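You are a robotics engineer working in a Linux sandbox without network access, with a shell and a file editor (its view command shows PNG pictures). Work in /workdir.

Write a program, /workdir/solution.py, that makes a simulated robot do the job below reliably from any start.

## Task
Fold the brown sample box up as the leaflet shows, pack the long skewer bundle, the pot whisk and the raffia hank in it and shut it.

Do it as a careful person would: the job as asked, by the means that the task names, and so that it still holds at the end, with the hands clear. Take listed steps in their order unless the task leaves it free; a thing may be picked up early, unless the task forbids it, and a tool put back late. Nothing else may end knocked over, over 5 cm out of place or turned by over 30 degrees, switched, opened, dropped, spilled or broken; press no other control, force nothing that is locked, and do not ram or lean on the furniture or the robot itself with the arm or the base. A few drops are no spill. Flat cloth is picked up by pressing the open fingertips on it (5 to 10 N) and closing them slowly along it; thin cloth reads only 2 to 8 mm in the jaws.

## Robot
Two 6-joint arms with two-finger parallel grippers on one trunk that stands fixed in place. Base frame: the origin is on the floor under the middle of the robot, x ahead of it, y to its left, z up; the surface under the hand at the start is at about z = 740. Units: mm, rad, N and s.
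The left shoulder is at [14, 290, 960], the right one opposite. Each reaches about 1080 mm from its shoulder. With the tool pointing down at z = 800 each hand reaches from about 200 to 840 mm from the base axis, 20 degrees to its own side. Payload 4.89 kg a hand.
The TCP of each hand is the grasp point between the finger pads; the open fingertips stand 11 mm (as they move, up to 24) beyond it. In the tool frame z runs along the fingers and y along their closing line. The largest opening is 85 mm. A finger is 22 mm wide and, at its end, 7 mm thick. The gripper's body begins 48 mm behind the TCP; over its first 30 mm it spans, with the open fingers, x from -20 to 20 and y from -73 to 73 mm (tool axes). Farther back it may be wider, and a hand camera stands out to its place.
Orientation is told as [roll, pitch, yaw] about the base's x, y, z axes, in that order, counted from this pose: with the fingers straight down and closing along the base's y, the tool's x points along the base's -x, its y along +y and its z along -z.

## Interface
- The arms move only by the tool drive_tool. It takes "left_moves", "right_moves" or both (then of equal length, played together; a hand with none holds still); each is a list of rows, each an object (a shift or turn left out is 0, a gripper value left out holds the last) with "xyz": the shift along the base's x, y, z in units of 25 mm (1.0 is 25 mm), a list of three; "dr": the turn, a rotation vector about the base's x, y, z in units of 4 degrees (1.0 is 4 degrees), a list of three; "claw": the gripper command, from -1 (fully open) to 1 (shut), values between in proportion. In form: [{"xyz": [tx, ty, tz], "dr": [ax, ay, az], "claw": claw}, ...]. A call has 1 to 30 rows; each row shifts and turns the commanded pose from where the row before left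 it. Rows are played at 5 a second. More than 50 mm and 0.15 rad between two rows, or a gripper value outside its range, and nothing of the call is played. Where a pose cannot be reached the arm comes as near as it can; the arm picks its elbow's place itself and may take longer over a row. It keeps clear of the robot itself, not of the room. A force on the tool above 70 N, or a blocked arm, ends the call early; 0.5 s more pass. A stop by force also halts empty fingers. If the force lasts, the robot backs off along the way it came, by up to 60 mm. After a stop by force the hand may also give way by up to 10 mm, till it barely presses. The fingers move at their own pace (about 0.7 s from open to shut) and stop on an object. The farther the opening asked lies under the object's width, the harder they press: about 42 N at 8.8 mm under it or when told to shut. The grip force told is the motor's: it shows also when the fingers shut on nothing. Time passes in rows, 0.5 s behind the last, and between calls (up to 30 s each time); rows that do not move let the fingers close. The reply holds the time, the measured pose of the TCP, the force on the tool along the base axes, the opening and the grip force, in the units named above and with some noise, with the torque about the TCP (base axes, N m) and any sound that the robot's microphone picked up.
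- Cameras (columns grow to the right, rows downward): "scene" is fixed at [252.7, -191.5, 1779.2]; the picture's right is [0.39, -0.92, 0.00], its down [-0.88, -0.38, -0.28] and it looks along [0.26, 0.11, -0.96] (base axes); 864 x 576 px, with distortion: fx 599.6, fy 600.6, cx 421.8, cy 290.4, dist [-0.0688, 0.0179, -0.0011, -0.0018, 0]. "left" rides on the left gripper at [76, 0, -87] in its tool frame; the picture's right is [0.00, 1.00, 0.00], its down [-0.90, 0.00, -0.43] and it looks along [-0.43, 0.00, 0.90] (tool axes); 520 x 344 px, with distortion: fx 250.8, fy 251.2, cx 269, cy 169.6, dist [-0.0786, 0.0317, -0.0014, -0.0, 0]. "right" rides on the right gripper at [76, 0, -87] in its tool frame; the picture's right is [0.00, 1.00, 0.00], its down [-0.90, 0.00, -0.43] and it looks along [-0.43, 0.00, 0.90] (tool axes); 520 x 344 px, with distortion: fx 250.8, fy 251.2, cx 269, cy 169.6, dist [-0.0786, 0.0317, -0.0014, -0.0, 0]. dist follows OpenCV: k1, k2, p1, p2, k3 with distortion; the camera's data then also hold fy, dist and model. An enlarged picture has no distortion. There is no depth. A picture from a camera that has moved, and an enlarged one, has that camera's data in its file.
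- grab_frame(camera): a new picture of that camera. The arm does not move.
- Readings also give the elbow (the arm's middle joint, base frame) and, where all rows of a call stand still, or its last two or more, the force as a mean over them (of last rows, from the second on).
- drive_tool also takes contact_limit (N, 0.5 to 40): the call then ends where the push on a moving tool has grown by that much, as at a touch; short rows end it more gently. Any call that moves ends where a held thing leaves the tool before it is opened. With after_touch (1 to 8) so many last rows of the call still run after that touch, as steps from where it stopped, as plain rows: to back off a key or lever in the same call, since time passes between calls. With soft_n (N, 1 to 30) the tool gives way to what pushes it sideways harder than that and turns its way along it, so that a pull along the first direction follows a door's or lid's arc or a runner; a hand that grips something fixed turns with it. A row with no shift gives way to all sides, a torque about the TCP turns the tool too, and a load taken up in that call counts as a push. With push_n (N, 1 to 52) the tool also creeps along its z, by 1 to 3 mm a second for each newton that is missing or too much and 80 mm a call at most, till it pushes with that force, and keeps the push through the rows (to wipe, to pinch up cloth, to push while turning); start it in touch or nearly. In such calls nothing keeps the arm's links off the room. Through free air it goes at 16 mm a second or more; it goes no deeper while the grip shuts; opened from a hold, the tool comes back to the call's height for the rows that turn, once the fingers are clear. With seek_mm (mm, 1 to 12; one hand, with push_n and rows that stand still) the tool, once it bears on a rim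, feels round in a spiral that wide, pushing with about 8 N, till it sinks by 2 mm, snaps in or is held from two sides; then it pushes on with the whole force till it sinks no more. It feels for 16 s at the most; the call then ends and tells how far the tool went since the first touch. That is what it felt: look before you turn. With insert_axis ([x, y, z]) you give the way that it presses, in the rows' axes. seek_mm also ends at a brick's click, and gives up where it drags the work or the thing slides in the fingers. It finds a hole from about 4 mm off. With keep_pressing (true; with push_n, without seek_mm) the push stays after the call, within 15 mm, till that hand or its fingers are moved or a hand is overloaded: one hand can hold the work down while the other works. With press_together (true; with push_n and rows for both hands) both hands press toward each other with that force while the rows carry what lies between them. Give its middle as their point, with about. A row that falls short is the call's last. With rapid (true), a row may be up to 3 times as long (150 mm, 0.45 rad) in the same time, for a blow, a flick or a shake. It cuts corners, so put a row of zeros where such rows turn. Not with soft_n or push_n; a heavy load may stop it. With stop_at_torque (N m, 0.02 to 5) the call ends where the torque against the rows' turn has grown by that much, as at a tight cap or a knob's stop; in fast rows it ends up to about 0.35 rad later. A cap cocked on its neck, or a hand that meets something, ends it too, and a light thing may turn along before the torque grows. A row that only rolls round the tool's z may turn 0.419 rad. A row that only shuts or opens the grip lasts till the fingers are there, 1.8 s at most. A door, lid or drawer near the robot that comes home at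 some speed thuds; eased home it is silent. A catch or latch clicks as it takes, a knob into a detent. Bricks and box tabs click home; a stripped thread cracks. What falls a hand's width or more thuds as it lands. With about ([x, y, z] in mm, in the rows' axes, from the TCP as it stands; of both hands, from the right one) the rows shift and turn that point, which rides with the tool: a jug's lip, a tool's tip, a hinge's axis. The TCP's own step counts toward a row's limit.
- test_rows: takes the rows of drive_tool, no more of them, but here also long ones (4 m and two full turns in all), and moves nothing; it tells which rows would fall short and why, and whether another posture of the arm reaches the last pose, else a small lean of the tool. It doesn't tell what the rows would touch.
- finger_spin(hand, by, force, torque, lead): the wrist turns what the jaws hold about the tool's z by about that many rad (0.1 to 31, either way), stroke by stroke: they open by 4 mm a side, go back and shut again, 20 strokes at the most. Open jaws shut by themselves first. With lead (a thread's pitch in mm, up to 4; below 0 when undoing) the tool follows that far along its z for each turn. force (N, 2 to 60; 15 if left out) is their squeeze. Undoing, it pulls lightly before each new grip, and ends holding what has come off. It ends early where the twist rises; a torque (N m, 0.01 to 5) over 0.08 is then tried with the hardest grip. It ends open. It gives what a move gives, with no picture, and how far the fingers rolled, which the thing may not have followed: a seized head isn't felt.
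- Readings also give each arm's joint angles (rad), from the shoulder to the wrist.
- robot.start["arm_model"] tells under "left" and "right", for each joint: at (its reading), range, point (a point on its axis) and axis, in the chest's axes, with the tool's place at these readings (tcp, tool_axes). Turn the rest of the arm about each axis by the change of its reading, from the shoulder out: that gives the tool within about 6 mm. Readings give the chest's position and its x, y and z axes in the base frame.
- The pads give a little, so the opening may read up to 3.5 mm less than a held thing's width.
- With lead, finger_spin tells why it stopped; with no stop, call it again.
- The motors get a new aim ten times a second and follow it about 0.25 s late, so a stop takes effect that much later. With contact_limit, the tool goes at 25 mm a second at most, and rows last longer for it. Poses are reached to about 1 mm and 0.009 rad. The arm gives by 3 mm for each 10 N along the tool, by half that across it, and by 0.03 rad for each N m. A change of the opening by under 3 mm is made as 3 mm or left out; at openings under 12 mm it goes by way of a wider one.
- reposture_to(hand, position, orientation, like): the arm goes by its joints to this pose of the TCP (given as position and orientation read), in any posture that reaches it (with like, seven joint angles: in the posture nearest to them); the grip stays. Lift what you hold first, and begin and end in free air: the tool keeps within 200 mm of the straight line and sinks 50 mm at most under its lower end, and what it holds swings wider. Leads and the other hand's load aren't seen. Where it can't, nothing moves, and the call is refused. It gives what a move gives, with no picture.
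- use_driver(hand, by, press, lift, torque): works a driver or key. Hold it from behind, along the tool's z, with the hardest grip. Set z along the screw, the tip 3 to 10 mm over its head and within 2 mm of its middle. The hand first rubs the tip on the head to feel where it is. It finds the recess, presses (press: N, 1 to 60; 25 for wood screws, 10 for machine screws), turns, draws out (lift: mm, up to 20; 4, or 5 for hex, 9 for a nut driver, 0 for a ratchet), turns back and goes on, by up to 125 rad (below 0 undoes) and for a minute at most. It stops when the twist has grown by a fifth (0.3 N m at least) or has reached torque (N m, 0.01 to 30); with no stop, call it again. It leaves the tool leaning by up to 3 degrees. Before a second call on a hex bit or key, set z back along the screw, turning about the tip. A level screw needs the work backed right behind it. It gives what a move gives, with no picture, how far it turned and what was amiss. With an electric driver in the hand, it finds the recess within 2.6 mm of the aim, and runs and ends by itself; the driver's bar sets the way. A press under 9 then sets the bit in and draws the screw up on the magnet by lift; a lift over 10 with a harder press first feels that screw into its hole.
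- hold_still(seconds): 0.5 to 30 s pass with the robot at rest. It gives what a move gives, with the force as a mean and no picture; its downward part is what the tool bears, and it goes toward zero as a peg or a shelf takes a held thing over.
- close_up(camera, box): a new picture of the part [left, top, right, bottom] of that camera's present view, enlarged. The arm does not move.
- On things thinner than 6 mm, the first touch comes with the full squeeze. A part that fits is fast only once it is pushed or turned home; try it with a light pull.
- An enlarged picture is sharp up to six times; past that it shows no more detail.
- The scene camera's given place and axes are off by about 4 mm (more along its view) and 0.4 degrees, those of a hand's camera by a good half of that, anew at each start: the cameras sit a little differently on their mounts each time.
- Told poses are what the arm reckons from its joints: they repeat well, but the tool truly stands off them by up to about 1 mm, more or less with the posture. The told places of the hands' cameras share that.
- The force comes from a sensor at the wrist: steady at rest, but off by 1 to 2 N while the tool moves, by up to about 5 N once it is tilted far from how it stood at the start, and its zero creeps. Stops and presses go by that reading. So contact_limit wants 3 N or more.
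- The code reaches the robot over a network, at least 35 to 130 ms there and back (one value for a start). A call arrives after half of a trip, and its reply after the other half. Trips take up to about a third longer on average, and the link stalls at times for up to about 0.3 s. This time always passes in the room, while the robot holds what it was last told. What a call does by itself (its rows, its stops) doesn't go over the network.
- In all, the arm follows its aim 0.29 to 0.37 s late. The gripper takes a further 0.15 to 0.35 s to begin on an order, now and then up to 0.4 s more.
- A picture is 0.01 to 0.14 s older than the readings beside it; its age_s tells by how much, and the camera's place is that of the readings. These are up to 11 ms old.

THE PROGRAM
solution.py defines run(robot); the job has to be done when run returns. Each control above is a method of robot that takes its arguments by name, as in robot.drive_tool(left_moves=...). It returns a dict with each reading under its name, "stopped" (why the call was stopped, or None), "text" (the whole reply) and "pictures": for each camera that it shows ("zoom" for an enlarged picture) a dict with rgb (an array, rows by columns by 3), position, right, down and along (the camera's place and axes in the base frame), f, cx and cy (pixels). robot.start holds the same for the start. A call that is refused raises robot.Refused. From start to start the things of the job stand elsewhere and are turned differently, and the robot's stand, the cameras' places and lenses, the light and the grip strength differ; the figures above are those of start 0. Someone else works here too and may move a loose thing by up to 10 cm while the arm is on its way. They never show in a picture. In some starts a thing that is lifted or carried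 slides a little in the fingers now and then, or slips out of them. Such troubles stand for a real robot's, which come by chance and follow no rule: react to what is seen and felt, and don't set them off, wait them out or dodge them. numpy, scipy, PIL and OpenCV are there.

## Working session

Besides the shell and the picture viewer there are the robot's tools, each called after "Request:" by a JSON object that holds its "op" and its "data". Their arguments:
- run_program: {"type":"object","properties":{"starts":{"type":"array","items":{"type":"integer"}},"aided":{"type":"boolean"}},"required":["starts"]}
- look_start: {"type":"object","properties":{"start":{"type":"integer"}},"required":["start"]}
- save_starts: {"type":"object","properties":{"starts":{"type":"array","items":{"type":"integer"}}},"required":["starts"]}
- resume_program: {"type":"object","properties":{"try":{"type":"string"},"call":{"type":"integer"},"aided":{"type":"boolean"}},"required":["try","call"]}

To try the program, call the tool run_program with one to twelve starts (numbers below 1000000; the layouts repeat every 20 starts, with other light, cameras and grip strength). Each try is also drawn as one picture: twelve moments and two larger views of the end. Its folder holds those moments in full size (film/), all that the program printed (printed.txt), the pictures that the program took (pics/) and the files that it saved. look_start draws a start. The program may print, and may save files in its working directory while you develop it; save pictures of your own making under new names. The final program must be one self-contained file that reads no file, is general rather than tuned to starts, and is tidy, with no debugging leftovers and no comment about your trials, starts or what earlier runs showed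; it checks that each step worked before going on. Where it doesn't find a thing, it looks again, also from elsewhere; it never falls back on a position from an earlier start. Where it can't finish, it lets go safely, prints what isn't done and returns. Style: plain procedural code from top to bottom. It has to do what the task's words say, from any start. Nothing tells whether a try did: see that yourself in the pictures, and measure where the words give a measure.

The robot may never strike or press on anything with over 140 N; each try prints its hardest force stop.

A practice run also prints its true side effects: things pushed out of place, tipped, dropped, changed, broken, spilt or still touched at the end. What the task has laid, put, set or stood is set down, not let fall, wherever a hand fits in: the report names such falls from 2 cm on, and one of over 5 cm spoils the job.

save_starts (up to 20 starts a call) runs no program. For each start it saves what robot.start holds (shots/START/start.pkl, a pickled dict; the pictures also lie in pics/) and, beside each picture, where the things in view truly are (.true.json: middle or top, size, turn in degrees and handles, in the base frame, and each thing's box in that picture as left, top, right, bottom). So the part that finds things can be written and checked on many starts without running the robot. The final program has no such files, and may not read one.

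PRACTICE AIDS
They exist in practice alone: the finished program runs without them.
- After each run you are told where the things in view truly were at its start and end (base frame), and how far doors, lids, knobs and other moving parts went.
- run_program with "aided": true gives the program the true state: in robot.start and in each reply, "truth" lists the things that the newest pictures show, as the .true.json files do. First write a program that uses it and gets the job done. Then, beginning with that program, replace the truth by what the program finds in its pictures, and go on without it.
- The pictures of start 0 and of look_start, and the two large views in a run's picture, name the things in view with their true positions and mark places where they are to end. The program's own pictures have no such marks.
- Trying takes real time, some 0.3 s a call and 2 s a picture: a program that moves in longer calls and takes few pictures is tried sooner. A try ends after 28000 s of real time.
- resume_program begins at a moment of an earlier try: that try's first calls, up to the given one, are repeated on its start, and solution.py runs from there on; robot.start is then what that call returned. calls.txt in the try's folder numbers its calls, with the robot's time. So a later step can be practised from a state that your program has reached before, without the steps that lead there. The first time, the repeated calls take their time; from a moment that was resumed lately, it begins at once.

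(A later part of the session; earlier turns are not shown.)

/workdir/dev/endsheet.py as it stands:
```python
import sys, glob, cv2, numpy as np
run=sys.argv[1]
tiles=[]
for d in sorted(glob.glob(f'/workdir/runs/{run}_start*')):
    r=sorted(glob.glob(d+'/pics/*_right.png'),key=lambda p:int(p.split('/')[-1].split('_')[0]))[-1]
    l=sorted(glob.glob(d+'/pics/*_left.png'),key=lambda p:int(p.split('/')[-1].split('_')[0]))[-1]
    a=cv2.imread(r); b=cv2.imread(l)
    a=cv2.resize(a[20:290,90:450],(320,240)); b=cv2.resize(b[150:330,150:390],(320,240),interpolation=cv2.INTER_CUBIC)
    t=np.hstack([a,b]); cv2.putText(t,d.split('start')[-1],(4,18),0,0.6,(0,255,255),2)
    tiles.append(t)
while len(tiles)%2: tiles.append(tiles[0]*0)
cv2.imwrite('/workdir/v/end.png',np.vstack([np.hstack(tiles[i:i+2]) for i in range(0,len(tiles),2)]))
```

Request:
{"op": "run_program", "data": {"starts": [221,222,223,224,225,226,227,228,229,230], "aided": false}}

```text
start 221: the program ran to its end; ended at 921 s after 382 calls; force stops 0; side effects: none; picture: runs/073_start221/film.png
truly, at the start (base frame, mm): brown sample box middle [476.0, -7.0, 741.0], turned -102.0 degrees; long skewer bundle middle [530.0, -279.0, 755.0], turned -164.0 degrees; brown sample box inside top [478.0, -7.0, 743.0], turned -102.0 degrees; pot whisk middle [545.0, -337.0, 753.0], turned -164.0 degrees; raffia hank middle [563.0, -395.0, 753.0], turned -164.0 degrees; brown sample box left lid wing middle [672.0, 74.0, 741.0], turned to 0.0 degrees (shut 90.0, open 0.0); brown sample box left back ear middle [590.0, 102.0, 741.0], turned to 0.0 degrees (shut 90.0, open 0.0); goods tray middle [546.0, -337.0, 746.0], turned -164.0 degrees; brown sample box lid middle [644.0, -44.0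, 741.0], turned to 0.0 degrees (shut 90.0, open 0.0); brown sample box back wall middle [563.0, -26.0, 741.0], turned to -0.0 degrees (shut 90.0, open 0.0); brown sample box lid flap middle [721.0, -60.0, 741.0], turned to 0.0 degrees (shut 90.0, open 0.0); brown sample box left side middle [504.0, 121.0, 741.0], turned to 0.0 degrees (shut 90.0, open 0.0); leaflet middle [916.0, -48.0, 873.0], turned -89.0 degrees; brown sample box right lid wing middle [620.0, -162.0, 741.0], turned to 0.0 degrees (shut 90.0, open 0.0); brown sample box left front ear middle [417.0, 139.0, 741.0], turned to 0.0 degrees (shut 90.0, open 0.0); brown sample box right back ear middle [534.0, -153.0, 741.0], turned to 0.0 degrees (shut 90.0, open 0.0)
truly, at the end (base frame, mm): brown sample box inside top [520.0, 154.0, 743.0], turned -2.0 degrees; brown sample box wall top middle [517.0, 86.0, 780.0], turned to 90.2 degrees (shut 90.0, open 0.0); brown sample box front wall middle [517.0, 83.0, 761.0], turned to 89.2 degrees (shut 90.0, open 0.0); brown sample box lid flap middle [517.0, 95.0, 766.0], turned to 86.1 degrees (shut 90.0, open 0.0); brown sample box back wall middle [522.0, 223.0, 761.0], turned to 86.6 degrees (shut 90.0, open 0.0); brown sample box inner wall middle [517.0, 90.0, 761.0], turned to 88.7 degrees (shut 90.0, open 0.0); brown sample box lid middle [520.0, 160.0, 780.0], turned to 92.9 degrees (shut 90.0, open 0.0); brown sample box left lid wing middle [414.0, 161.0, 766.0], turned to 93.7 degrees (shut 90.0, open 0.0); brown sample box left side middle [408.0, 157.0, 761.0], turned to 91.1 degrees (shut 90.0, open 0.0); brown sample box right side middle [630.0, 148.0, 761.0], turned to 92.0 degrees (shut 90.0, open 0.0); goods tray middle [546.0, -337.0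, 746.0], turned -164.0 degrees; top frame middle [450.0, 670.0, 745.0], turned -90.0 degrees; pink t-shirt middle [867.0, 301.0, 772.0], its own corners (two of the hem, then the upper outer ends) [[946.0, 305.0, 741.0], [874.0, 297.0, 741.0], [818.0, 399.0, 741.0], [922.0, 224.0, 741.0]], the middle of its top edge [783.0, 323.0, 745.0], 21% lying open
truly, parts that move: brown sample box left lid wing turns from 90 (shut) to 0 (open) degrees: 0 at the start, 0 to 165.6 on the way, 93.7 at the end; brown sample box left back ear turns from 90 (shut) to 0 (open) degrees: 0 at the start, -78.9 to 172 on the way, 89.3 at the end; brown sample box lid turns from 90 (shut) to 0 (open) degrees: 0 at the start, 0 to 94.5 on the way, 92.9 at the end; brown sample box back wall turns from 90 (shut) to 0 (open) degrees: -0 at the start, -0.1 to 90.8 on the way, 86.6 at the end; brown sample box lid flap turns from 90 (shut) to 0 (open) degrees: 0 at the start, 0 to 139.9 on the way, 86.1 at the end; brown sample box left side turns from 90 (shut) to 0 (open) degrees: 0 at the start, 0 to 161.3 on the way, 91.1 at the end; brown sample box right lid wing turns from 90 (shut) to 0 (open) degrees: 0 at the start, 0 to 167.7 on the way, 95.9 at the end; brown sample box left front ear turns from 90 (shut) to 0 (open) degrees: 0 at the start, -78.9 to 172 on the way, 89.5 at the end
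The box is folded, packed and shut.

start 222: the program ran to its end; ended at 864 s after 362 calls; force stops 0; side effects: none; picture: runs/073_start222/film.png
truly, at the start (base frame, mm): brown sample box middle [427.0, 82.0, 741.0], turned -92.0 degrees; long skewer bundle middle [542.0, -260.0, 755.0], turned 30.0 degrees; brown sample box inside top [428.0, 82.0, 743.0], turned -92.0 degrees; pot whisk middle [513.0, -207.0, 753.0], turned 30.0 degrees; raffia hank middle [482.0, -156.0, 753.0], turned 30.0 degrees; brown sample box left lid wing middle [605.0, 197.0, 741.0], turned to 0.0 degrees (shut 90.0, open 0.0); brown sample box lid middle [598.0, 76.0, 741.0], turned to 0.0 degrees (shut 90.0, open 0.0); brown sample box lid flap middle [677.0, 73.0, 741.0], turned to 0.0 degrees (shut 90.0, open 0.0); brown sample box left back ear middle [519.0, 209.0, 741.0], turned to 0.0 degrees (shut 90.0, open 0.0); brown sample box back wall middle [515.0, 79.0, 741.0], turned to -0.0 degrees (shut 90.0, open 0.0); leaflet middle [866.0, 78.0, 873.0], turned -92.0 degrees; napkin middle [795.0, -300.0, 767.0], its own corners [[794.0, -337.0, 740.0], [844.0, -298.0, 741.0], [762.0, -174.0, 749.0], [694.0, -282.0, 740.0]], 22% lying open; brown sample box left side middle [431.0, 213.0, 741.0], turned to 0.0 degrees (shut 90.0, open 0.0); brown sample box right lid wing middle [596.0, -45.0, 741.0], turned to 0.0 degrees (shut 90.0, open 0.0); goods tray middle [512.0, -208.0, 746.0], turned 30.0 degrees; brown sample box right back ear middle [510.0, -51.0, 741.0], turned to 0.0 degrees (shut 90.0, open 0.0)
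truly, at the end (base frame, mm): brown sample box middle [518.0, 154.0, 741.0], turned -3.0 degrees; brown sample box inside top [519.0, 156.0, 743.0], turned -3.0 degrees; brown sample box wall top middle [515.0, 88.0, 780.0], turned to 90.1 degrees (shut 90.0, open 0.0); brown sample box front wall middle [515.0, 85.0, 761.0], turned to 89.2 degrees (shut 90.0, open 0.0); brown sample box lid flap middle [515.0, 96.0, 766.0], turned to 86.1 degrees (shut 90.0, open 0.0); brown sample box inner wall middle [515.0, 92.0, 761.0], turned to 88.9 degrees (shut 90.0, open 0.0); brown sample box back wall middle [522.0, 224.0, 761.0], turned to 86.6 degrees (shut 90.0, open 0.0); goods tray middle [512.0, -208.0, 746.0], turned 30.0 degrees; brown sample box lid middle [519.0, 161.0, 780.0], turned to 92.9 degrees (shut 90.0, open 0.0); brown sample box left lid wing middle [413.0, 164.0, 766.0], turned to 94.4 degrees (shut 90.0, open 0.0); brown sample box left side middle [407.0, 160.0, 761.0], turned to 90.0 degrees (shut 90.0, open 0.0); brown sample box right side middle [630.0, 148.0, 761.0], turned to 90.8 degrees (shut 90.0, open 0.0); pink t-shirt middle [817.0, 401.0, 772.0], its own corners (two of the hem, then the upper outer ends) [[896.0, 405.0, 741.0], [824.0, 397.0, 741.0], [768.0, 499.0, 741.0], [872.0, 324.0, 741.0]], the middle of its top edge [733.0, 423.0, 745.0], 21% lying open; leaflet middle [866.0, 78.0, 873.0], turned -92.0 degrees
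truly, parts that move: brown sample box left lid wing turns from 90 (shut) to 0 (open) degrees: 0 at the start, 0 to 165.1 on the way, 94.4 at the end; brown sample box lid turns from 90 (shut) to 0 (open) degrees: 0 at the start, -0.2 to 93.1 on the way, 92.9 at the end; brown sample box lid flap turns from 90 (shut) to 0 (open) degrees: 0 at the start, 0 to 128.1 on the way, 86.1 at the end; brown sample box left back ear turns from 90 (shut) to 0 (open) degrees: 0 at the start, -78.9 to 172 on the way, 89.2 at the end; brown sample box back wall turns from 90 (shut) to 0 (open) degrees: -0 at the start, -0.1 to 90.8 on the way, 86.6 at the end; brown sample box left side turns from 90 (shut) to 0 (open) degrees: 0 at the start, 0 to 161.3 on the way, 90 at the end; brown sample box right lid wing turns from 90 (shut) to 0 (open) degrees: 0 at the start, 0 to 166.9 on the way, 95.6 at the end; brown sample box right back ear turns from 90 (shut) to 0 (open) degrees: 0 at the start, -78.9 to 172 on the way, 89.3 at the end
The box is folded, packed and shut.

start 223: the program ran to its end; ended at 864 s after 352 calls; force stops 0; side effects: none; picture: runs/073_start223/film.png
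truly, at the start (base frame, mm): brown sample box middle [473.0, 103.0, 741.0], turned -116.0 degrees; long skewer bundle middle [494.0, -312.0, 755.0], turned -49.0 degrees; brown sample box inside top [474.0, 103.0, 743.0], turned -116.0 degrees; pot whisk middle [541.0, -274.0, 753.0], turned -49.0 degrees; raffia hank middle [585.0, -234.0, 753.0], turned -49.0 degrees; napkin middle [845.0, -300.0, 767.0], its own corners [[844.0, -336.0, 740.0], [894.0, -298.0, 741.0], [812.0, -173.0, 749.0], [744.0, -282.0, 740.0]], 22% lying open; goods tray middle [540.0, -273.0, 746.0], turned -49.0 degrees; brown sample box back wall middle [552.0, 65.0, 741.0], turned to -0.0 degrees (shut 90.0, open 0.0); brown sample box left back ear middle [608.0, 183.0, 741.0], turned to 0.0 degrees (shut 90.0, open 0.0); brown sample box left side middle [530.0, 221.0, 741.0], turned to 0.0 degrees (shut 90.0, open 0.0); brown sample box lid middle [627.0, 29.0, 741.0], turned to 0.0 degrees (shut 90.0, open 0.0); brown sample box left lid wing middle [682.0, 137.0, 741.0], turned to 0.0 degrees (shut 90.0, open 0.0); brown sample box front wall middle [393.0, 142.0, 741.0], turned to -0.0 degrees (shut 90.0, open 0.0); brown sample box left front ear middle [449.0, 259.0, 741.0], turned to 0.0 degrees (shut 90.0, open 0.0); brown sample box wall top middle [373.0, 151.0, 741.0], turned to -0.0 degrees (shut 90.0, open 0.0); brown sample box inner wall middle [353.0, 161.0, 741.0], turned to -0.0 degrees (shut 90.0, open 0.0)
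truly, at the end (base frame, mm): brown sample box middle [520.0, 153.0, 741.0], turned -1.0 degrees; brown sample box inside top [520.0, 155.0, 743.0], turned -1.0 degrees; brown sample box wall top middle [519.0, 87.0, 779.0], turned to 91.9 degrees (shut 90.0, open 0.0); brown sample box front wall middle [519.0, 84.0, 761.0], turned to 89.2 degrees (shut 90.0, open 0.0); brown sample box back wall middle [522.0, 223.0, 761.0], turned to 86.7 degrees (shut 90.0, open 0.0); brown sample box inner wall middle [519.0, 91.0, 761.0], turned to 87.0 degrees (shut 90.0, open 0.0); brown sample box lid flap middle [519.0, 95.0, 763.0], turned to 85.4 degrees (shut 90.0, open 0.0); brown sample box lid middle [520.0, 160.0, 779.0], turned to 93.8 degrees (shut 90.0, open 0.0); goods tray middle [540.0, -273.0, 746.0], turned -49.0 degrees; brown sample box left lid wing middle [415.0, 160.0, 765.0], turned to 96.2 degrees (shut 90.0, open 0.0); brown sample box left side middle [409.0, 155.0, 761.0], turned to 89.9 degrees (shut 90.0, open 0.0); brown sample box right side middle [631.0, 151.0, 761.0], turned to 91.2 degrees (shut 90.0, open 0.0); pink t-shirt middle [867.0, 401.0, 772.0], its own corners (two of the hem, then the upper outer ends) [[946.0, 406.0, 741.0], [874.0, 397.0, 741.0], [818.0, 499.0, 741.0], [922.0, 324.0, 741.0]], the middle of its top edge [783.0, 423.0, 745.0], 21% lying open
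truly, parts that move: brown sample box back wall turns from 90 (shut) to 0 (open) degrees: -0 at the start, -0.1 to 90.8 on the way, 86.7 at the end; brown sample box left back ear turns from 90 (shut) to 0 (open) degrees: 0 at the start, -78.9 to 172 on the way, 89.2 at the end; brown sample box left side turns from 90 (shut) to 0 (open) degrees: 0 at the start, 0 to 161 on the way, 89.9 at the end; brown sample box lid turns from 90 (shut) to 0 (open) degrees: 0 at the start, -0.2 to 93.8 on the way, 93.8 at the end; brown sample box left lid wing turns from 90 (shut) to 0 (open) degrees: 0 at the start, 0 to 167.5 on the way, 96.2 at the end; brown sample box front wall turns from 90 (shut) to 0 (open) degrees: -0 at the start, -0 to 90.9 on the way, 89.2 at the end; brown sample box left front ear turns from 90 (shut) to 0 (open) degrees: 0 at the start, -78.9 to 172 on the way, 89.5 at the end; brown sample box wall top turns from 90 (shut) to 0 (open) degrees: -0 at the start, -0 to 98 on the way, 91.9 at the end
The box is folded, packed and shut.

start 224: the program ran to its end; ended at 883 s after 354 calls; force stops 0; side effects: none; picture: runs/073_start224/film.png
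truly, at the start (base frame, mm): brown sample box middle [397.0, 58.0, 741.0], turned 159.0 degrees; long skewer bundle middle [495.0, -413.0, 755.0], turned 41.0 degrees; brown sample box inside top [397.0, 57.0, 743.0], turned 159.0 degrees; pot whisk middle [456.0, -367.0, 753.0], turned 41.0 degrees; raffia hank middle [416.0, -322.0, 753.0], turned 41.0 degrees; leaflet middle [795.0, -19.0, 873.0], turned -91.0 degrees; brown sample box left side middle [520.0, 12.0, 741.0], turned to 0.0 degrees (shut 90.0, open 0.0); brown sample box left front ear middle [551.0, 96.0, 741.0], turned to 0.0 degrees (shut 90.0, open 0.0); brown sample box left back ear middle [489.0, -69.0, 741.0], turned to 0.0 degrees (shut 90.0, open 0.0); napkin middle [745.0, -400.0, 767.0], its own corners [[744.0, -437.0, 740.0], [794.0, -398.0, 741.0], [712.0, -273.0, 749.0], [644.0, -382.0, 740.0]], 22% lying open; brown sample box left lid wing middle [450.0, -147.0, 741.0], turned to 0.0 degrees (shut 90.0, open 0.0); goods tray middle [455.0, -368.0, 746.0], turned 41.0 degrees; brown sample box front wall middle [428.0, 141.0, 741.0], turned to -0.0 degrees (shut 90.0, open 0.0); brown sample box wall top middle [436.0, 162.0, 741.0], turned to -0.0 degrees (shut 90.0, open 0.0); brown sample box inner wall middle [444.0, 182.0, 741.0], turned to 0.0 degrees (shut 90.0, open 0.0); brown sample box back wall middle [366.0, -24.0, 741.0], turned to -0.0 degrees (shut 90.0, open 0.0)
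truly, at the end (base frame, mm): brown sample box middle [467.0, 136.0, 741.0], turned 0.0 degrees; brown sample box inside top [467.0, 137.0, 743.0], turned 0.0 degrees; brown sample box wall top middle [467.0, 70.0, 780.0], turned to 89.7 degrees (shut 90.0, open 0.0); brown sample box front wall middle [467.0, 66.0, 761.0], turned to 89.2 degrees (shut 90.0, open 0.0); brown sample box lid flap middle [467.0, 78.0, 767.0], turned to 86.6 degrees (shut 90.0, open 0.0); brown sample box inner wall middle [467.0, 73.0, 761.0], turned to 89.3 degrees (shut 90.0, open 0.0); brown sample box back wall middle [467.0, 206.0, 761.0], turned to 86.6 degrees (shut 90.0, open 0.0); brown sample box lid middle [467.0, 143.0, 781.0], turned to 92.3 degrees (shut 90.0, open 0.0); brown sample box left lid wing middle [362.0, 140.0, 767.0], turned to 95.7 degrees (shut 90.0, open 0.0); brown sample box left side middle [356.0, 136.0, 761.0], turned to 90.3 degrees (shut 90.0, open 0.0); brown sample box right side middle [579.0, 135.0, 761.0], turned to 90.1 degrees (shut 90.0, open 0.0); leaflet middle [795.0, -19.0, 873.0], turned -91.0 degrees; pink t-shirt middle [767.0, 301.0, 772.0], its own corners (two of the hem, then the upper outer ends) [[846.0, 306.0, 741.0], [774.0, 297.0, 741.0], [718.0, 399.0, 741.0], [822.0, 224.0, 741.0]], the middle of its top edge [683.0, 323.0, 745.0], 21% lying open; goods tray middle [455.0, -368.0, 746.0], turned 41.0 degrees; top frame middle [350.0, 670.0, 745.0], turned -90.0 degrees
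truly, parts that move: brown sample box left side turns from 90 (shut) to 0 (open) degrees: 0 at the start, 0 to 161.1 on the way, 90.3 at the end; brown sample box left front ear turns from 90 (shut) to 0 (open) degrees: 0 at the start, -78.9 to 172 on the way, 89.5 at the end; brown sample box left back ear turns from 90 (shut) to 0 (open) degrees: 0 at the start, -78.9 to 172 on the way, 89.2 at the end; brown sample box left lid wing turns from 90 (shut) to 0 (open) degrees: 0 at the start, 0 to 166.7 on the way, 95.7 at the end; brown sample box front wall turns from 90 (shut) to 0 (open) degrees: -0 at the start, -0 to 90.8 on the way, 89.2 at the end; brown sample box wall top turns from 90 (shut) to 0 (open) degrees: -0 at the start, -0 to 98.6 on the way, 89.7 at the end; brown sample box inner wall turns from 90 (shut) to 0 (open) degrees: 0 at the start, 0 to 109.7 on the way, 89.3 at the end; brown sample box back wall turns from 90 (shut) to 0 (open) degrees: -0 at the start, -0.1 to 90.8 on the way, 86.6 at the end
The box is folded, packed and shut.

start 225: the program ran to its end; ended at 871 s after 368 calls; force stops 0; side effects: none; picture: runs/073_start225/film.png
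truly, at the start (base frame, mm): brown sample box middle [384.0, 174.0, 741.0], turned 4.0 degrees; long skewer bundle middle [452.0, -331.0, 755.0], turned -16.0 degrees; brown sample box inside top [384.0, 175.0, 743.0], turned 4.0 degrees; pot whisk middle [470.0, -274.0, 753.0], turned -16.0 degrees; raffia hank middle [486.0, -216.0, 753.0], turned -16.0 degrees; goods tray middle [469.0, -273.0, 746.0], turned -16.0 degrees; leaflet middle [767.0, 43.0, 873.0], turned -91.0 degrees; brown sample box right side middle [514.0, 182.0, 741.0], turned to 0.0 degrees (shut 90.0, open 0.0); brown sample box right front ear middle [519.0, 93.0, 741.0], turned to 0.0 degrees (shut 90.0, open 0.0); brown sample box right back ear middle [508.0, 269.0, 741.0], turned to 0.0 degrees (shut 90.0, open 0.0); napkin middle [745.0, -300.0, 767.0], its own corners [[744.0, -337.0, 740.0], [794.0, -298.0, 741.0], [712.0, -174.0, 749.0], [644.0, -282.0, 740.0]], 22% lying open; brown sample box front wall middle [389.0, 85.0, 741.0], turned to -0.0 degrees (shut 90.0, open 0.0); brown sample box right lid wing middle [494.0, 355.0, 741.0], turned to 0.0 degrees (shut 90.0, open 0.0); brown sample box wall top middle [391.0, 63.0, 741.0], turned to -0.0 degrees (shut 90.0, open 0.0); brown sample box inner wall middle [392.0, 41.0, 741.0], turned to 0.0 degrees (shut 90.0, open 0.0); brown sample box back wall middle [378.0, 262.0, 741.0], turned to -0.0 degrees (shut 90.0, open 0.0)
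truly, at the end (base frame, mm): brown sample box middle [470.0, 150.0, 741.0], turned -1.0 degrees; brown sample box inside top [470.0, 151.0, 743.0], turned -1.0 degrees; brown sample box wall top middle [469.0, 84.0, 780.0], turned to 88.5 degrees (shut 90.0, open 0.0); brown sample box front wall middle [469.0, 80.0, 761.0], turned to 89.2 degrees (shut 90.0, open 0.0); brown sample box lid flap middle [470.0, 92.0, 765.0], turned to 86.0 degrees (shut 90.0, open 0.0); brown sample box inner wall middle [469.0, 88.0, 761.0], turned to 90.5 degrees (shut 90.0, open 0.0); brown sample box back wall middle [471.0, 220.0, 761.0], turned to 86.7 degrees (shut 90.0, open 0.0); brown sample box lid middle [471.0, 157.0, 780.0], turned to 93.2 degrees (shut 90.0, open 0.0); goods tray middle [469.0, -273.0, 746.0], turned -16.0 degrees; brown sample box left lid wing middle [365.0, 156.0, 766.0], turned to 97.5 degrees (shut 90.0, open 0.0); brown sample box right lid wing middle [576.0, 153.0, 766.0], turned to 94.4 degrees (shut 90.0, open 0.0); brown sample box left side middle [359.0, 151.0, 761.0], turned to 91.0 degrees (shut 90.0, open 0.0); brown sample box right side middle [582.0, 148.0, 761.0], turned to 89.4 degrees (shut 90.0, open 0.0); leaflet middle [767.0, 43.0, 873.0], turned -91.0 degrees; pink t-shirt middle [767.0, 401.0, 772.0], its own corners (two of the hem, then the upper outer ends) [[846.0, 405.0, 741.0], [774.0, 397.0, 741.0], [718.0, 499.0, 741.0], [822.0, 324.0, 741.0]], the middle of its top edge [683.0, 423.0, 745.0], 21% lying open
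truly, parts that move: brown sample box right side turns from 90 (shut) to 0 (open) degrees: 0 at the start, 0 to 160.6 on the way, 89.4 at the end; brown sample box right front ear turns from 90 (shut) to 0 (open) degrees: 0 at the start, -78.6 to 172 on the way, 89.5 at the end; brown sample box right back ear turns from 90 (shut) to 0 (open) degrees: 0 at the start, -78.5 to 172 on the way, 89.2 at the end; brown sample box front wall turns from 90 (shut) to 0 (open) degrees: -0 at the start, -0 to 91.3 on the way, 89.2 at the end; brown sample box right lid wing turns from 90 (shut) to 0 (open) degrees: 0 at the start, 0 to 165 on the way, 94.4 at the end; brown sample box wall top turns from 90 (shut) to 0 (open) degrees: -0 at the start, -0 to 98.5 on the way, 88.5 at the end; brown sample box inner wall turns from 90 (shut) to 0 (open) degrees: 0 at the start, 0 to 109.5 on the way, 90.5 at the end; brown sample box back wall turns from 90 (shut) to 0 (open) degrees: -0 at the start, -0.1 to 90.9 on the way, 86.7 at the end
The box is folded, packed and shut.

start 226: the program ran to its end; ended at 883 s after 354 calls; force stops 0; side effects: none; picture: runs/073_start226/film.png
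truly, at the start (base frame, mm): brown sample box middle [468.0, 125.0, 741.0], turned -96.0 degrees; long skewer bundle middle [491.0, -149.0, 755.0], turned 162.0 degrees; brown sample box inside top [470.0, 125.0, 743.0], turned -96.0 degrees; pot whisk middle [471.0, -206.0, 753.0], turned 162.0 degrees; raffia hank middle [454.0, -264.0, 753.0], turned 162.0 degrees; brown sample box back wall middle [556.0, 116.0, 741.0], turned to -0.0 degrees (shut 90.0, open 0.0); goods tray middle [472.0, -206.0, 746.0], turned 162.0 degrees; brown sample box left back ear middle [568.0, 246.0, 741.0], turned to 0.0 degrees (shut 90.0, open 0.0); brown sample box lid middle [639.0, 108.0, 741.0], turned to 0.0 degrees (shut 90.0, open 0.0); brown sample box left side middle [481.0, 255.0, 741.0], turned to 0.0 degrees (shut 90.0, open 0.0); brown sample box left lid wing middle [653.0, 228.0, 741.0], turned to 0.0 degrees (shut 90.0, open 0.0); napkin middle [845.0, -300.0, 767.0], its own corners [[844.0, -337.0, 740.0], [894.0, -298.0, 741.0], [812.0, -174.0, 749.0], [744.0, -282.0, 740.0]], 22% lying open; brown sample box front wall middle [380.0, 134.0, 741.0], turned to -0.0 degrees (shut 90.0, open 0.0); brown sample box right back ear middle [542.0, -13.0, 741.0], turned to 0.0 degrees (shut 90.0, open 0.0); brown sample box right side middle [455.0, -5.0, 741.0], turned to 0.0 degrees (shut 90.0, open 0.0); brown sample box wall top middle [358.0, 136.0, 741.0], turned to -0.0 degrees (shut 90.0, open 0.0)
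truly, at the end (base frame, mm): brown sample box middle [521.0, 155.0, 741.0], turned -3.0 degrees; brown sample box inside top [521.0, 157.0, 743.0], turned -3.0 degrees; brown sample box wall top middle [517.0, 89.0, 779.0], turned to 93.6 degrees (shut 90.0, open 0.0); brown sample box front wall middle [517.0, 86.0, 761.0], turned to 89.2 degrees (shut 90.0, open 0.0); brown sample box lid flap middle [518.0, 98.0, 765.0], turned to 85.8 degrees (shut 90.0, open 0.0); brown sample box inner wall middle [517.0, 93.0, 761.0], turned to 85.4 degrees (shut 90.0, open 0.0); brown sample box back wall middle [525.0, 226.0, 761.0], turned to 86.7 degrees (shut 90.0, open 0.0); goods tray middle [472.0, -206.0, 746.0], turned 162.0 degrees; brown sample box lid middle [521.0, 163.0, 779.0], turned to 93.3 degrees (shut 90.0, open 0.0); brown sample box left side middle [410.0, 162.0, 761.0], turned to 90.7 degrees (shut 90.0, open 0.0); brown sample box right side middle [632.0, 149.0, 761.0], turned to 89.9 degrees (shut 90.0, open 0.0); pink t-shirt middle [867.0, 401.0, 772.0], its own corners (two of the hem, then the upper outer ends) [[946.0, 405.0, 741.0], [874.0, 397.0, 741.0], [818.0, 499.0, 741.0], [922.0, 324.0, 741.0]], the middle of its top edge [783.0, 423.0, 745.0], 21% lying open
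truly, parts that move: brown sample box back wall turns from 90 (shut) to 0 (open) degrees: -0 at the start, -0.1 to 90.8 on the way, 86.7 at the end; brown sample box left back ear turns from 90 (shut) to 0 (open) degrees: 0 at the start, -78.9 to 172 on the way, 89.3 at the end; brown sample box lid turns from 90 (shut) to 0 (open) degrees: 0 at the start, -0.2 to 93.3 on the way, 93.3 at the end; brown sample box left side turns from 90 (shut) to 0 (open) degrees: 0 at the start, 0 to 161.2 on the way, 90.7 at the end; brown sample box left lid wing turns from 90 (shut) to 0 (open) degrees: 0 at the start, 0 to 165.8 on the way, 95.2 at the end; brown sample box front wall turns from 90 (shut) to 0 (open) degrees: -0 at the start, -0 to 90.8 on the way, 89.2 at the end; brown sample box right back ear turns from 90 (shut) to 0 (open) degrees: 0 at the start, -78.2 to 172 on the way, 89.2 at the end; brown sample box right side turns from 90 (shut) to 0 (open) degrees: 0 at the start, 0 to 160.5 on the way, 89.9 at the end
The box is folded, packed and shut.

start 227: the program ran to its end; ended at 935 s after 374 calls; force stops 0; side effects: none; picture: runs/073_start227/film.png
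truly, at the start (base frame, mm): brown sample box middle [512.0, 115.0, 741.0], turned -91.0 degrees; long skewer bundle middle [465.0, -303.0, 755.0], turned -84.0 degrees; brown sample box inside top [514.0, 115.0, 743.0], turned -91.0 degrees; pot whisk middle [524.0, -298.0, 753.0], turned -84.0 degrees; raffia hank middle [584.0, -289.0, 753.0], turned -84.0 degrees; brown sample box back wall middle [600.0, 114.0, 741.0], turned to -0.0 degrees (shut 90.0, open 0.0); brown sample box left side middle [513.0, 246.0, 741.0], turned to 0.0 degrees (shut 90.0, open 0.0); brown sample box left back ear middle [601.0, 244.0, 741.0], turned to 0.0 degrees (shut 90.0, open 0.0); brown sample box front wall middle [424.0, 116.0, 741.0], turned to -0.0 degrees (shut 90.0, open 0.0); brown sample box left front ear middle [424.0, 246.0, 741.0], turned to 0.0 degrees (shut 90.0, open 0.0); goods tray middle [524.0, -296.0, 746.0], turned -84.0 degrees; brown sample box wall top middle [402.0, 116.0, 741.0], turned to -0.0 degrees (shut 90.0, open 0.0); brown sample box lid middle [683.0, 113.0, 741.0], turned to 0.0 degrees (shut 90.0, open 0.0); napkin middle [845.0, -350.0, 767.0], its own corners [[844.0, -387.0, 740.0], [894.0, -348.0, 741.0], [812.0, -224.0, 749.0], [744.0, -332.0, 740.0]], 22% lying open; brown sample box inner wall middle [380.0, 116.0, 741.0], turned to 0.0 degrees (shut 90.0, open 0.0); brown sample box left lid wing middle [687.0, 234.0, 741.0], turned to 0.0 degrees (shut 90.0, open 0.0)
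truly, at the end (base frame, mm): brown sample box middle [519.0, 153.0, 741.0], turned -3.0 degrees; brown sample box inside top [519.0, 154.0, 743.0], turned -3.0 degrees; brown sample box wall top middle [515.0, 87.0, 779.0], turned to 93.2 degrees (shut 90.0, open 0.0); brown sample box front wall middle [515.0, 83.0, 761.0], turned to 89.2 degrees (shut 90.0, open 0.0); brown sample box lid flap middle [516.0, 95.0, 766.0], turned to 86.3 degrees (shut 90.0, open 0.0); brown sample box inner wall middle [516.0, 91.0, 761.0], turned to 85.8 degrees (shut 90.0, open 0.0); brown sample box back wall middle [522.0, 223.0, 761.0], turned to 86.6 degrees (shut 90.0, open 0.0); brown sample box lid middle [519.0, 160.0, 780.0], turned to 92.7 degrees (shut 90.0, open 0.0); brown sample box left lid wing middle [414.0, 163.0, 766.0], turned to 96.8 degrees (shut 90.0, open 0.0); brown sample box left side middle [407.0, 158.0, 761.0], turned to 90.2 degrees (shut 90.0, open 0.0); brown sample box right side middle [630.0, 147.0, 761.0], turned to 90.6 degrees (shut 90.0, open 0.0); goods tray middle [524.0, -296.0, 746.0], turned -84.0 degrees; pink t-shirt middle [867.0, 351.0, 772.0], its own corners (two of the hem, then the upper outer ends) [[946.0, 355.0, 741.0], [874.0, 347.0, 741.0], [818.0, 449.0, 741.0], [922.0, 274.0, 741.0]], the middle of its top edge [783.0, 373.0, 745.0], 21% lying open; leaflet middle [884.0, 5.0, 873.0], turned -90.0 degrees
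truly, parts that move: brown sample box back wall turns from 90 (shut) to 0 (open) degrees: -0 at the start, -0.1 to 90.8 on the way, 86.6 at the end; brown sample box left side turns from 90 (shut) to 0 (open) degrees: 0 at the start, 0 to 161.3 on the way, 90.2 at the end; brown sample box left back ear turns from 90 (shut) to 0 (open) degrees: 0 at the start, -78.9 to 172 on the way, 89.2 at the end; brown sample box front wall turns from 90 (shut) to 0 (open) degrees: -0 at the start, -0 to 90.8 on the way, 89.2 at the end; brown sample box left front ear turns from 90 (shut) to 0 (open) degrees: 0 at the start, -78.9 to 172 on the way, 89.5 at the end; brown sample box wall top turns from 90 (shut) to 0 (open) degrees: -0 at the start, -0 to 98.7 on the way, 93.2 at the end; brown sample box lid turns from 90 (shut) to 0 (open) degrees: 0 at the start, -0.2 to 93.1 on the way, 92.7 at the end; brown sample box inner wall turns from 90 (shut) to 0 (open) degrees: 0 at the start, 0 to 109.4 on the way, 85.8 at the end
The box is folded, packed and shut.

start 228: the program ran to its end; ended at 841 s after 338 calls; force stops 0; side effects: none; picture: runs/073_start228/film.png
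truly, at the start (base frame, mm): brown sample box middle [482.0, 159.0, 741.0], turned 54.0 degrees; long skewer bundle middle [639.0, -193.0, 755.0], turned 96.0 degrees; brown sample box inside top [480.0, 160.0, 743.0], turned 54.0 degrees; pot whisk middle [579.0, -198.0, 753.0], turned 96.0 degrees; raffia hank middle [519.0, -205.0, 753.0], turned 96.0 degrees; brown sample box right front ear middle [630.0, 214.0, 741.0], turned to -0.0 degrees (shut 90.0, open 0.0); brown sample box right side middle [558.0, 266.0, 741.0], turned to 0.0 degrees (shut 90.0, open 0.0); brown sample box wall top middle [572.0, 95.0, 741.0], turned to -0.0 degrees (shut 90.0, open 0.0); brown sample box front wall middle [553.0, 108.0, 741.0], turned to -0.0 degrees (shut 90.0, open 0.0); brown sample box inner wall middle [589.0, 82.0, 741.0], turned to -0.0 degrees (shut 90.0, open 0.0); brown sample box right back ear middle [486.0, 316.0, 741.0], turned to 0.0 degrees (shut 90.0, open 0.0); goods tray middle [579.0, -199.0, 746.0], turned 96.0 degrees; pink t-shirt middle [867.0, 351.0, 772.0], its own corners (two of the hem, then the upper outer ends) [[946.0, 355.0, 741.0], [874.0, 347.0, 741.0], [818.0, 449.0, 741.0], [922.0, 274.0, 741.0]], the middle of its top edge [783.0, 373.0, 745.0], 21% lying open; brown sample box back wall middle [410.0, 211.0, 741.0], turned to -0.0 degrees (shut 90.0, open 0.0); leaflet middle [901.0, 34.0, 873.0], turned -89.0 degrees; brown sample box right lid wing middle [410.0, 359.0, 741.0], turned to 0.0 degrees (shut 90.0, open 0.0)
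truly, at the end (base frame, mm): brown sample box middle [523.0, 148.0, 741.0], turned 0.0 degrees; brown sample box inside top [523.0, 150.0, 743.0], turned 0.0 degrees; brown sample box wall top middle [523.0, 82.0, 779.0], turned to 90.9 degrees (shut 90.0, open 0.0); brown sample box front wall middle [523.0, 79.0, 761.0], turned to 89.2 degrees (shut 90.0, open 0.0); brown sample box lid flap middle [523.0, 90.0, 764.0], turned to 85.7 degrees (shut 90.0, open 0.0); brown sample box inner wall middle [523.0, 86.0, 761.0], turned to 88.0 degrees (shut 90.0, open 0.0); brown sample box back wall middle [523.0, 218.0, 761.0], turned to 86.7 degrees (shut 90.0, open 0.0); goods tray middle [579.0, -199.0, 746.0], turned 96.0 degrees; brown sample box lid middle [523.0, 155.0, 779.0], turned to 93.5 degrees (shut 90.0, open 0.0); brown sample box left lid wing middle [417.0, 153.0, 765.0], turned to 95.0 degrees (shut 90.0, open 0.0); brown sample box left side middle [411.0, 148.0, 761.0], turned to 89.8 degrees (shut 90.0, open 0.0); brown sample box right side middle [634.0, 148.0, 761.0], turned to 90.4 degrees (shut 90.0, open 0.0); pink t-shirt middle [867.0, 351.0, 772.0], its own corners (two of the hem, then the upper outer ends) [[946.0, 355.0, 741.0], [874.0, 347.0, 741.0], [818.0, 449.0, 741.0], [922.0, 274.0, 741.0]], the middle of its top edge [783.0, 373.0, 745.0], 21% lying open; leaflet middle [901.0, 34.0, 873.0], turned -89.0 degrees
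truly, parts that move: brown sample box right front ear turns from 90 (shut) to 0 (open) degrees: -0 at the start, -78.9 to 172 on the way, 89.5 at the end; brown sample box right side turns from 90 (shut) to 0 (open) degrees: 0 at the start, 0 to 160.8 on the way, 90.4 at the end; brown sample box wall top turns from 90 (shut) to 0 (open) degrees: -0 at the start, -0 to 98.4 on the way, 90.9 at the end; brown sample box front wall turns from 90 (shut) to 0 (open) degrees: -0 at the start, -0 to 90.8 on the way, 89.2 at the end; brown sample box inner wall turns from 90 (shut) to 0 (open) degrees: -0 at the start, -0 to 110.4 on the way, 88 at the end; brown sample box right back ear turns from 90 (shut) to 0 (open) degrees: 0 at the start, -78.9 to 172 on the way, 89.3 at the end; brown sample box back wall turns from 90 (shut) to 0 (open) degrees: -0 at the start, -0.1 to 90.9 on the way, 86.7 at the end; brown sample box right lid wing turns from 90 (shut) to 0 (open) degrees: 0 at the start, 0 to 164.5 on the way, 94.4 at the end
The box is folded, packed and shut.

start 229: the program ran to its end; ended at 874 s after 361 calls; force stops 0; side effects: none; picture: runs/073_start229/film.png
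truly, at the start (base frame, mm): brown sample box middle [469.0, 63.0, 741.0], turned -160.0 degrees; long skewer bundle middle [558.0, -319.0, 755.0], turned 93.0 degrees; brown sample box inside top [470.0, 62.0, 743.0], turned -160.0 degrees; pot whisk middle [498.0, -321.0, 753.0], turned 93.0 degrees; raffia hank middle [438.0, -325.0, 753.0], turned 93.0 degrees; goods tray middle [498.0, -322.0, 746.0], turned 93.0 degrees; brown sample box left side middle [592.0, 107.0, 741.0], turned to 0.0 degrees (shut 90.0, open 0.0); brown sample box left front ear middle [562.0, 191.0, 741.0], turned to 0.0 degrees (shut 90.0, open 0.0); brown sample box front wall middle [439.0, 146.0, 741.0], turned to -0.0 degrees (shut 90.0, open 0.0); brown sample box wall top middle [432.0, 168.0, 741.0], turned to -0.0 degrees (shut 90.0, open 0.0); brown sample box left back ear middle [621.0, 25.0, 741.0], turned to 0.0 degrees (shut 90.0, open 0.0); brown sample box inner wall middle [424.0, 188.0, 741.0], turned to 0.0 degrees (shut 90.0, open 0.0); brown sample box back wall middle [499.0, -20.0, 741.0], turned to -0.0 degrees (shut 90.0, open 0.0); brown sample box left lid wing middle [641.0, -60.0, 741.0], turned to 0.0 degrees (shut 90.0, open 0.0); brown sample box right side middle [346.0, 19.0, 741.0], turned to 0.0 degrees (shut 90.0, open 0.0); brown sample box lid middle [527.0, -98.0, 741.0], turned to 0.0 degrees (shut 90.0, open 0.0)
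truly, at the end (base frame, mm): brown sample box inside top [515.0, 158.0, 743.0], turned -3.0 degrees; brown sample box wall top middle [512.0, 91.0, 780.0], turned to 90.1 degrees (shut 90.0, open 0.0); brown sample box front wall middle [511.0, 87.0, 761.0], turned to 89.2 degrees (shut 90.0, open 0.0); brown sample box lid flap middle [512.0, 99.0, 765.0], turned to 86.0 degrees (shut 90.0, open 0.0); brown sample box inner wall middle [512.0, 94.0, 761.0], turned to 88.8 degrees (shut 90.0, open 0.0); brown sample box back wall middle [518.0, 227.0, 761.0], turned to 86.6 degrees (shut 90.0, open 0.0); brown sample box lid middle [515.0, 164.0, 780.0], turned to 93.1 degrees (shut 90.0, open 0.0); brown sample box left lid wing middle [409.0, 166.0, 766.0], turned to 94.7 degrees (shut 90.0, open 0.0); brown sample box left side middle [403.0, 162.0, 761.0], turned to 89.5 degrees (shut 90.0, open 0.0); brown sample box right side middle [626.0, 152.0, 761.0], turned to 90.9 degrees (shut 90.0, open 0.0); goods tray middle [498.0, -322.0, 746.0], turned 93.0 degrees; pink t-shirt middle [817.0, 351.0, 772.0], its own corners (two of the hem, then the upper outer ends) [[896.0, 356.0, 741.0], [824.0, 347.0, 741.0], [768.0, 449.0, 741.0], [872.0, 274.0, 741.0]], the middle of its top edge [733.0, 373.0, 745.0], 21% lying open; leaflet middle [855.0, 16.0, 873.0], turned -92.0 degrees
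truly, parts that move: brown sample box left side turns from 90 (shut) to 0 (open) degrees: 0 at the start, 0 to 161.1 on the way, 89.5 at the end; brown sample box left front ear turns from 90 (shut) to 0 (open) degrees: 0 at the start, -78.9 to 172 on the way, 89.5 at the end; brown sample box front wall turns from 90 (shut) to 0 (open) degrees: -0 at the start, -0 to 90.8 on the way, 89.2 at the end; brown sample box wall top turns from 90 (shut) to 0 (open) degrees: -0 at the start, -0 to 98.6 on the way, 90.1 at the end; brown sample box left back ear turns from 90 (shut) to 0 (open) degrees: 0 at the start, -78.9 to 172 on the way, 89.2 at the end; brown sample box inner wall turns from 90 (shut) to 0 (open) degrees: 0 at the start, 0 to 110.7 on the way, 88.8 at the end; brown sample box back wall turns from 90 (shut) to 0 (open) degrees: -0 at the start, -0.1 to 90.9 on the way, 86.6 at the end; brown sample box left lid wing turns from 90 (shut) to 0 (open) degrees: 0 at the start, 0 to 165.6 on the way, 94.7 at the end
The box is folded, packed and shut.

start 230: the program ran to its end; ended at 838 s after 344 calls; force stops 0; side effects: none; picture: runs/073_start230/film.png
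truly, at the start (base frame, mm): brown sample box middle [461.0, 192.0, 741.0], turned -37.0 degrees; long skewer bundle middle [458.0, -200.0, 755.0], turned -112.0 degrees; brown sample box inside top [462.0, 193.0, 743.0], turned -37.0 degrees; pot whisk middle [513.0, -224.0, 753.0], turned -112.0 degrees; raffia hank middle [569.0, -245.0, 753.0], turned -112.0 degrees; brown sample box right back ear middle [618.0, 184.0, 741.0], turned to 0.0 degrees (shut 90.0, open 0.0); brown sample box right side middle [566.0, 114.0, 741.0], turned to 0.0 degrees (shut 90.0, open 0.0); brown sample box right lid wing middle [662.0, 258.0, 741.0], turned to 0.0 degrees (shut 90.0, open 0.0); leaflet middle [873.0, 83.0, 873.0], turned -92.0 degrees; brown sample box right front ear middle [512.0, 42.0, 741.0], turned to 0.0 degrees (shut 90.0, open 0.0); brown sample box back wall middle [514.0, 263.0, 741.0], turned to -0.0 degrees (shut 90.0, open 0.0); brown sample box lid middle [564.0, 329.0, 741.0], turned to 0.0 degrees (shut 90.0, open 0.0); napkin middle [795.0, -300.0, 767.0], its own corners [[794.0, -337.0, 740.0], [844.0, -298.0, 741.0], [762.0, -174.0, 749.0], [694.0, -282.0, 740.0]], 22% lying open; brown sample box front wall middle [408.0, 122.0, 741.0], turned to -0.0 degrees (shut 90.0, open 0.0); brown sample box lid flap middle [611.0, 392.0, 741.0], turned to 0.0 degrees (shut 90.0, open 0.0); goods tray middle [513.0, -222.0, 746.0], turned -112.0 degrees
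truly, at the end (base frame, mm): brown sample box middle [516.0, 147.0, 741.0], turned -4.0 degrees; brown sample box inside top [516.0, 149.0, 743.0], turned -4.0 degrees; brown sample box wall top middle [511.0, 81.0, 780.0], turned to 89.2 degrees (shut 90.0, open 0.0); brown sample box front wall middle [511.0, 78.0, 761.0], turned to 89.2 degrees (shut 90.0, open 0.0); brown sample box lid flap middle [511.0, 89.0, 766.0], turned to 86.4 degrees (shut 90.0, open 0.0); brown sample box back wall middle [521.0, 217.0, 761.0], turned to 86.6 degrees (shut 90.0, open 0.0); brown sample box inner wall middle [511.0, 85.0, 761.0], turned to 89.8 degrees (shut 90.0, open 0.0); goods tray middle [513.0, -222.0, 746.0], turned -112.0 degrees; brown sample box lid middle [516.0, 154.0, 780.0], turned to 92.6 degrees (shut 90.0, open 0.0); brown sample box left lid wing middle [410.0, 159.0, 766.0], turned to 94.6 degrees (shut 90.0, open 0.0); brown sample box left side middle [404.0, 155.0, 761.0], turned to 90.2 degrees (shut 90.0, open 0.0); brown sample box right side middle [627.0, 139.0, 761.0], turned to 90.2 degrees (shut 90.0, open 0.0); pink t-shirt middle [817.0, 401.0, 772.0], its own corners (two of the hem, then the upper outer ends) [[896.0, 405.0, 741.0], [824.0, 397.0, 741.0], [768.0, 499.0, 741.0], [872.0, 324.0, 741.0]], the middle of its top edge [733.0, 423.0, 745.0], 21% lying open
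truly, parts that move: brown sample box right back ear turns from 90 (shut) to 0 (open) degrees: 0 at the start, -78.7 to 172 on the way, 89.2 at the end; brown sample box right side turns from 90 (shut) to 0 (open) degrees: 0 at the start, 0 to 160.6 on the way, 90.2 at the end; brown sample box right lid wing turns from 90 (shut) to 0 (open) degrees: 0 at the start, 0 to 163.1 on the way, 93.6 at the end; brown sample box right front ear turns from 90 (shut) to 0 (open) degrees: 0 at the start, -78.7 to 172 on the way, 89.5 at the end; brown sample box back wall turns from 90 (shut) to 0 (open) degrees: -0 at the start, -0.1 to 91 on the way, 86.6 at the end; brown sample box lid turns from 90 (shut) to 0 (open) degrees: 0 at the start, -0.2 to 93.1 on the way, 92.6 at the end; brown sample box front wall turns from 90 (shut) to 0 (open) degrees: -0 at the start, -0 to 90.7 on the way, 89.2 at the end; brown sample box lid flap turns from 90 (shut) to 0 (open) degrees: 0 at the start, 0 to 128.2 on the way, 86.4 at the end
The box is folded, packed and shut.
```

```bash
cd /workdir; python3 dev/endsheet.py 073; cat runs/073_*/printed.txt | sort | uniq -c; for d in runs/07[23]_start*; do echo -n "$d: "; python3 - "$d" <<'E'
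import sys,glob
d=sys.argv[1]
ps=sorted(glob.glob(d+'/pics/*.png'),key=lambda p:int(p.split('/')[-1].split('_')[0]))
print(' '.join(p.split('/')[-1][:-4] for p in ps[-9:]))
E
done; tail -45 runs/073_start221/calls.txt | cut -c1-100
```

```text
     10 The box is folded, packed and shut.
runs/072_start211: 373_right 375_right 381_left 383_left 385_right 391_left 392_right 394_left 408_left
runs/072_start212: 379_right 381_right 386_left 389_left 391_right 397_left 398_right 400_left 414_left
runs/072_start213: 367_right 369_right 374_left 376_left 378_right 384_left 385_right 387_left 401_left
runs/072_start214: 365_right 367_right 372_left 375_left 377_right 383_left 384_right 386_left 400_left
runs/072_start215: 363_right 365_right 370_left 372_left 374_right 381_left 382_right 384_left 398_left
runs/072_start216: 341_right 343_right 348_left 350_left 352_right 359_left 360_right 362_left 376_left
runs/072_start217: 368_right 370_right 375_left 378_left 380_right 386_left 387_right 389_left 403_left
runs/072_start218: 353_right 355_right 360_left 363_left 365_right 371_left 372_right 374_left 388_left
runs/072_start219: 377_right 379_right 384_left 386_left 388_right 395_left 396_right 398_left 412_left
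runs/072_start220: 348_right 350_right 355_left 358_left 360_right 366_left 367_right 369_left 383_left
runs/073_start221: 390_left 392_right 398_left 399_right 402_left 415_left 417_right 419_left 433_left
runs/073_start222: 379_right 381_right 386_left 388_left 390_right 397_left 398_right 400_left 414_left
runs/073_start223: 366_right 368_right 374_left 376_left 378_right 384_left 385_right 387_left 401_left
runs/073_start224: 370_right 372_right 377_left 379_left 381_right 387_left 388_right 390_left 404_left
runs/073_start225: 385_right 387_right 392_left 395_left 397_right 403_left 404_right 406_left 420_left
runs/073_start226: 369_right 371_right 376_left 378_left 381_right 387_left 388_right 390_left 404_left
runs/073_start227: 390_right 393_right 398_left 400_left 402_right 408_left 409_right 411_left 425_left
runs/073_start228: 354_right 356_right 362_left 364_left 366_right 372_left 373_right 375_left 389_left
runs/073_start229: 375_right 377_right 383_left 385_left 387_right 393_left 394_right 396_left 410_left
runs/073_start230: 360_right 362_right 367_left 369_left 371_right 378_left 379_right 381_left 395_left
338 823.6 s drive_tool
339 823.6 s grab_frame
340 830.5 s drive_tool
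341 830.6 s grab_frame
342 831.8 s drive_tool
343 831.9 s grab_frame
344 832.9 s drive_tool
345 836.5 s drive_tool
346 838.1 s drive_tool
347 839.8 s drive_tool
348 842.1 s drive_tool
349 842.2 s grab_frame
350 842.6 s grab_frame
351 847.6 s drive_tool
352 847.6 s grab_frame
353 849.5 s drive_tool
354 852.4 s drive_tool
355 855.3 s drive_tool
356 861.2 s drive_tool
357 864.9 s drive_tool
358 867.3 s drive_tool
359 869.8 s drive_tool
360 872.5 s drive_tool
361 874.8 s drive_tool
362 878.6 s drive_tool
363 880.5 s drive_tool
364 883.0 s drive_tool
365 883.0 s grab_frame
366 885.9 s drive_tool
367 885.9 s grab_frame
368 888.5 s drive_tool
369 888.7 s grab_frame
370 890.7 s drive_tool
371 893.5 s drive_tool
372 896.0 s drive_tool
373 900.7 s drive_tool
374 902.1 s drive_tool
375 904.7 s drive_tool
376 907.2 s drive_tool
377 909.9 s drive_tool
378 912.2 s drive_tool
379 916.0 s drive_tool
380 917.9 s drive_tool
381 920.6 s drive_tool
382 920.6 s grab_frame
```

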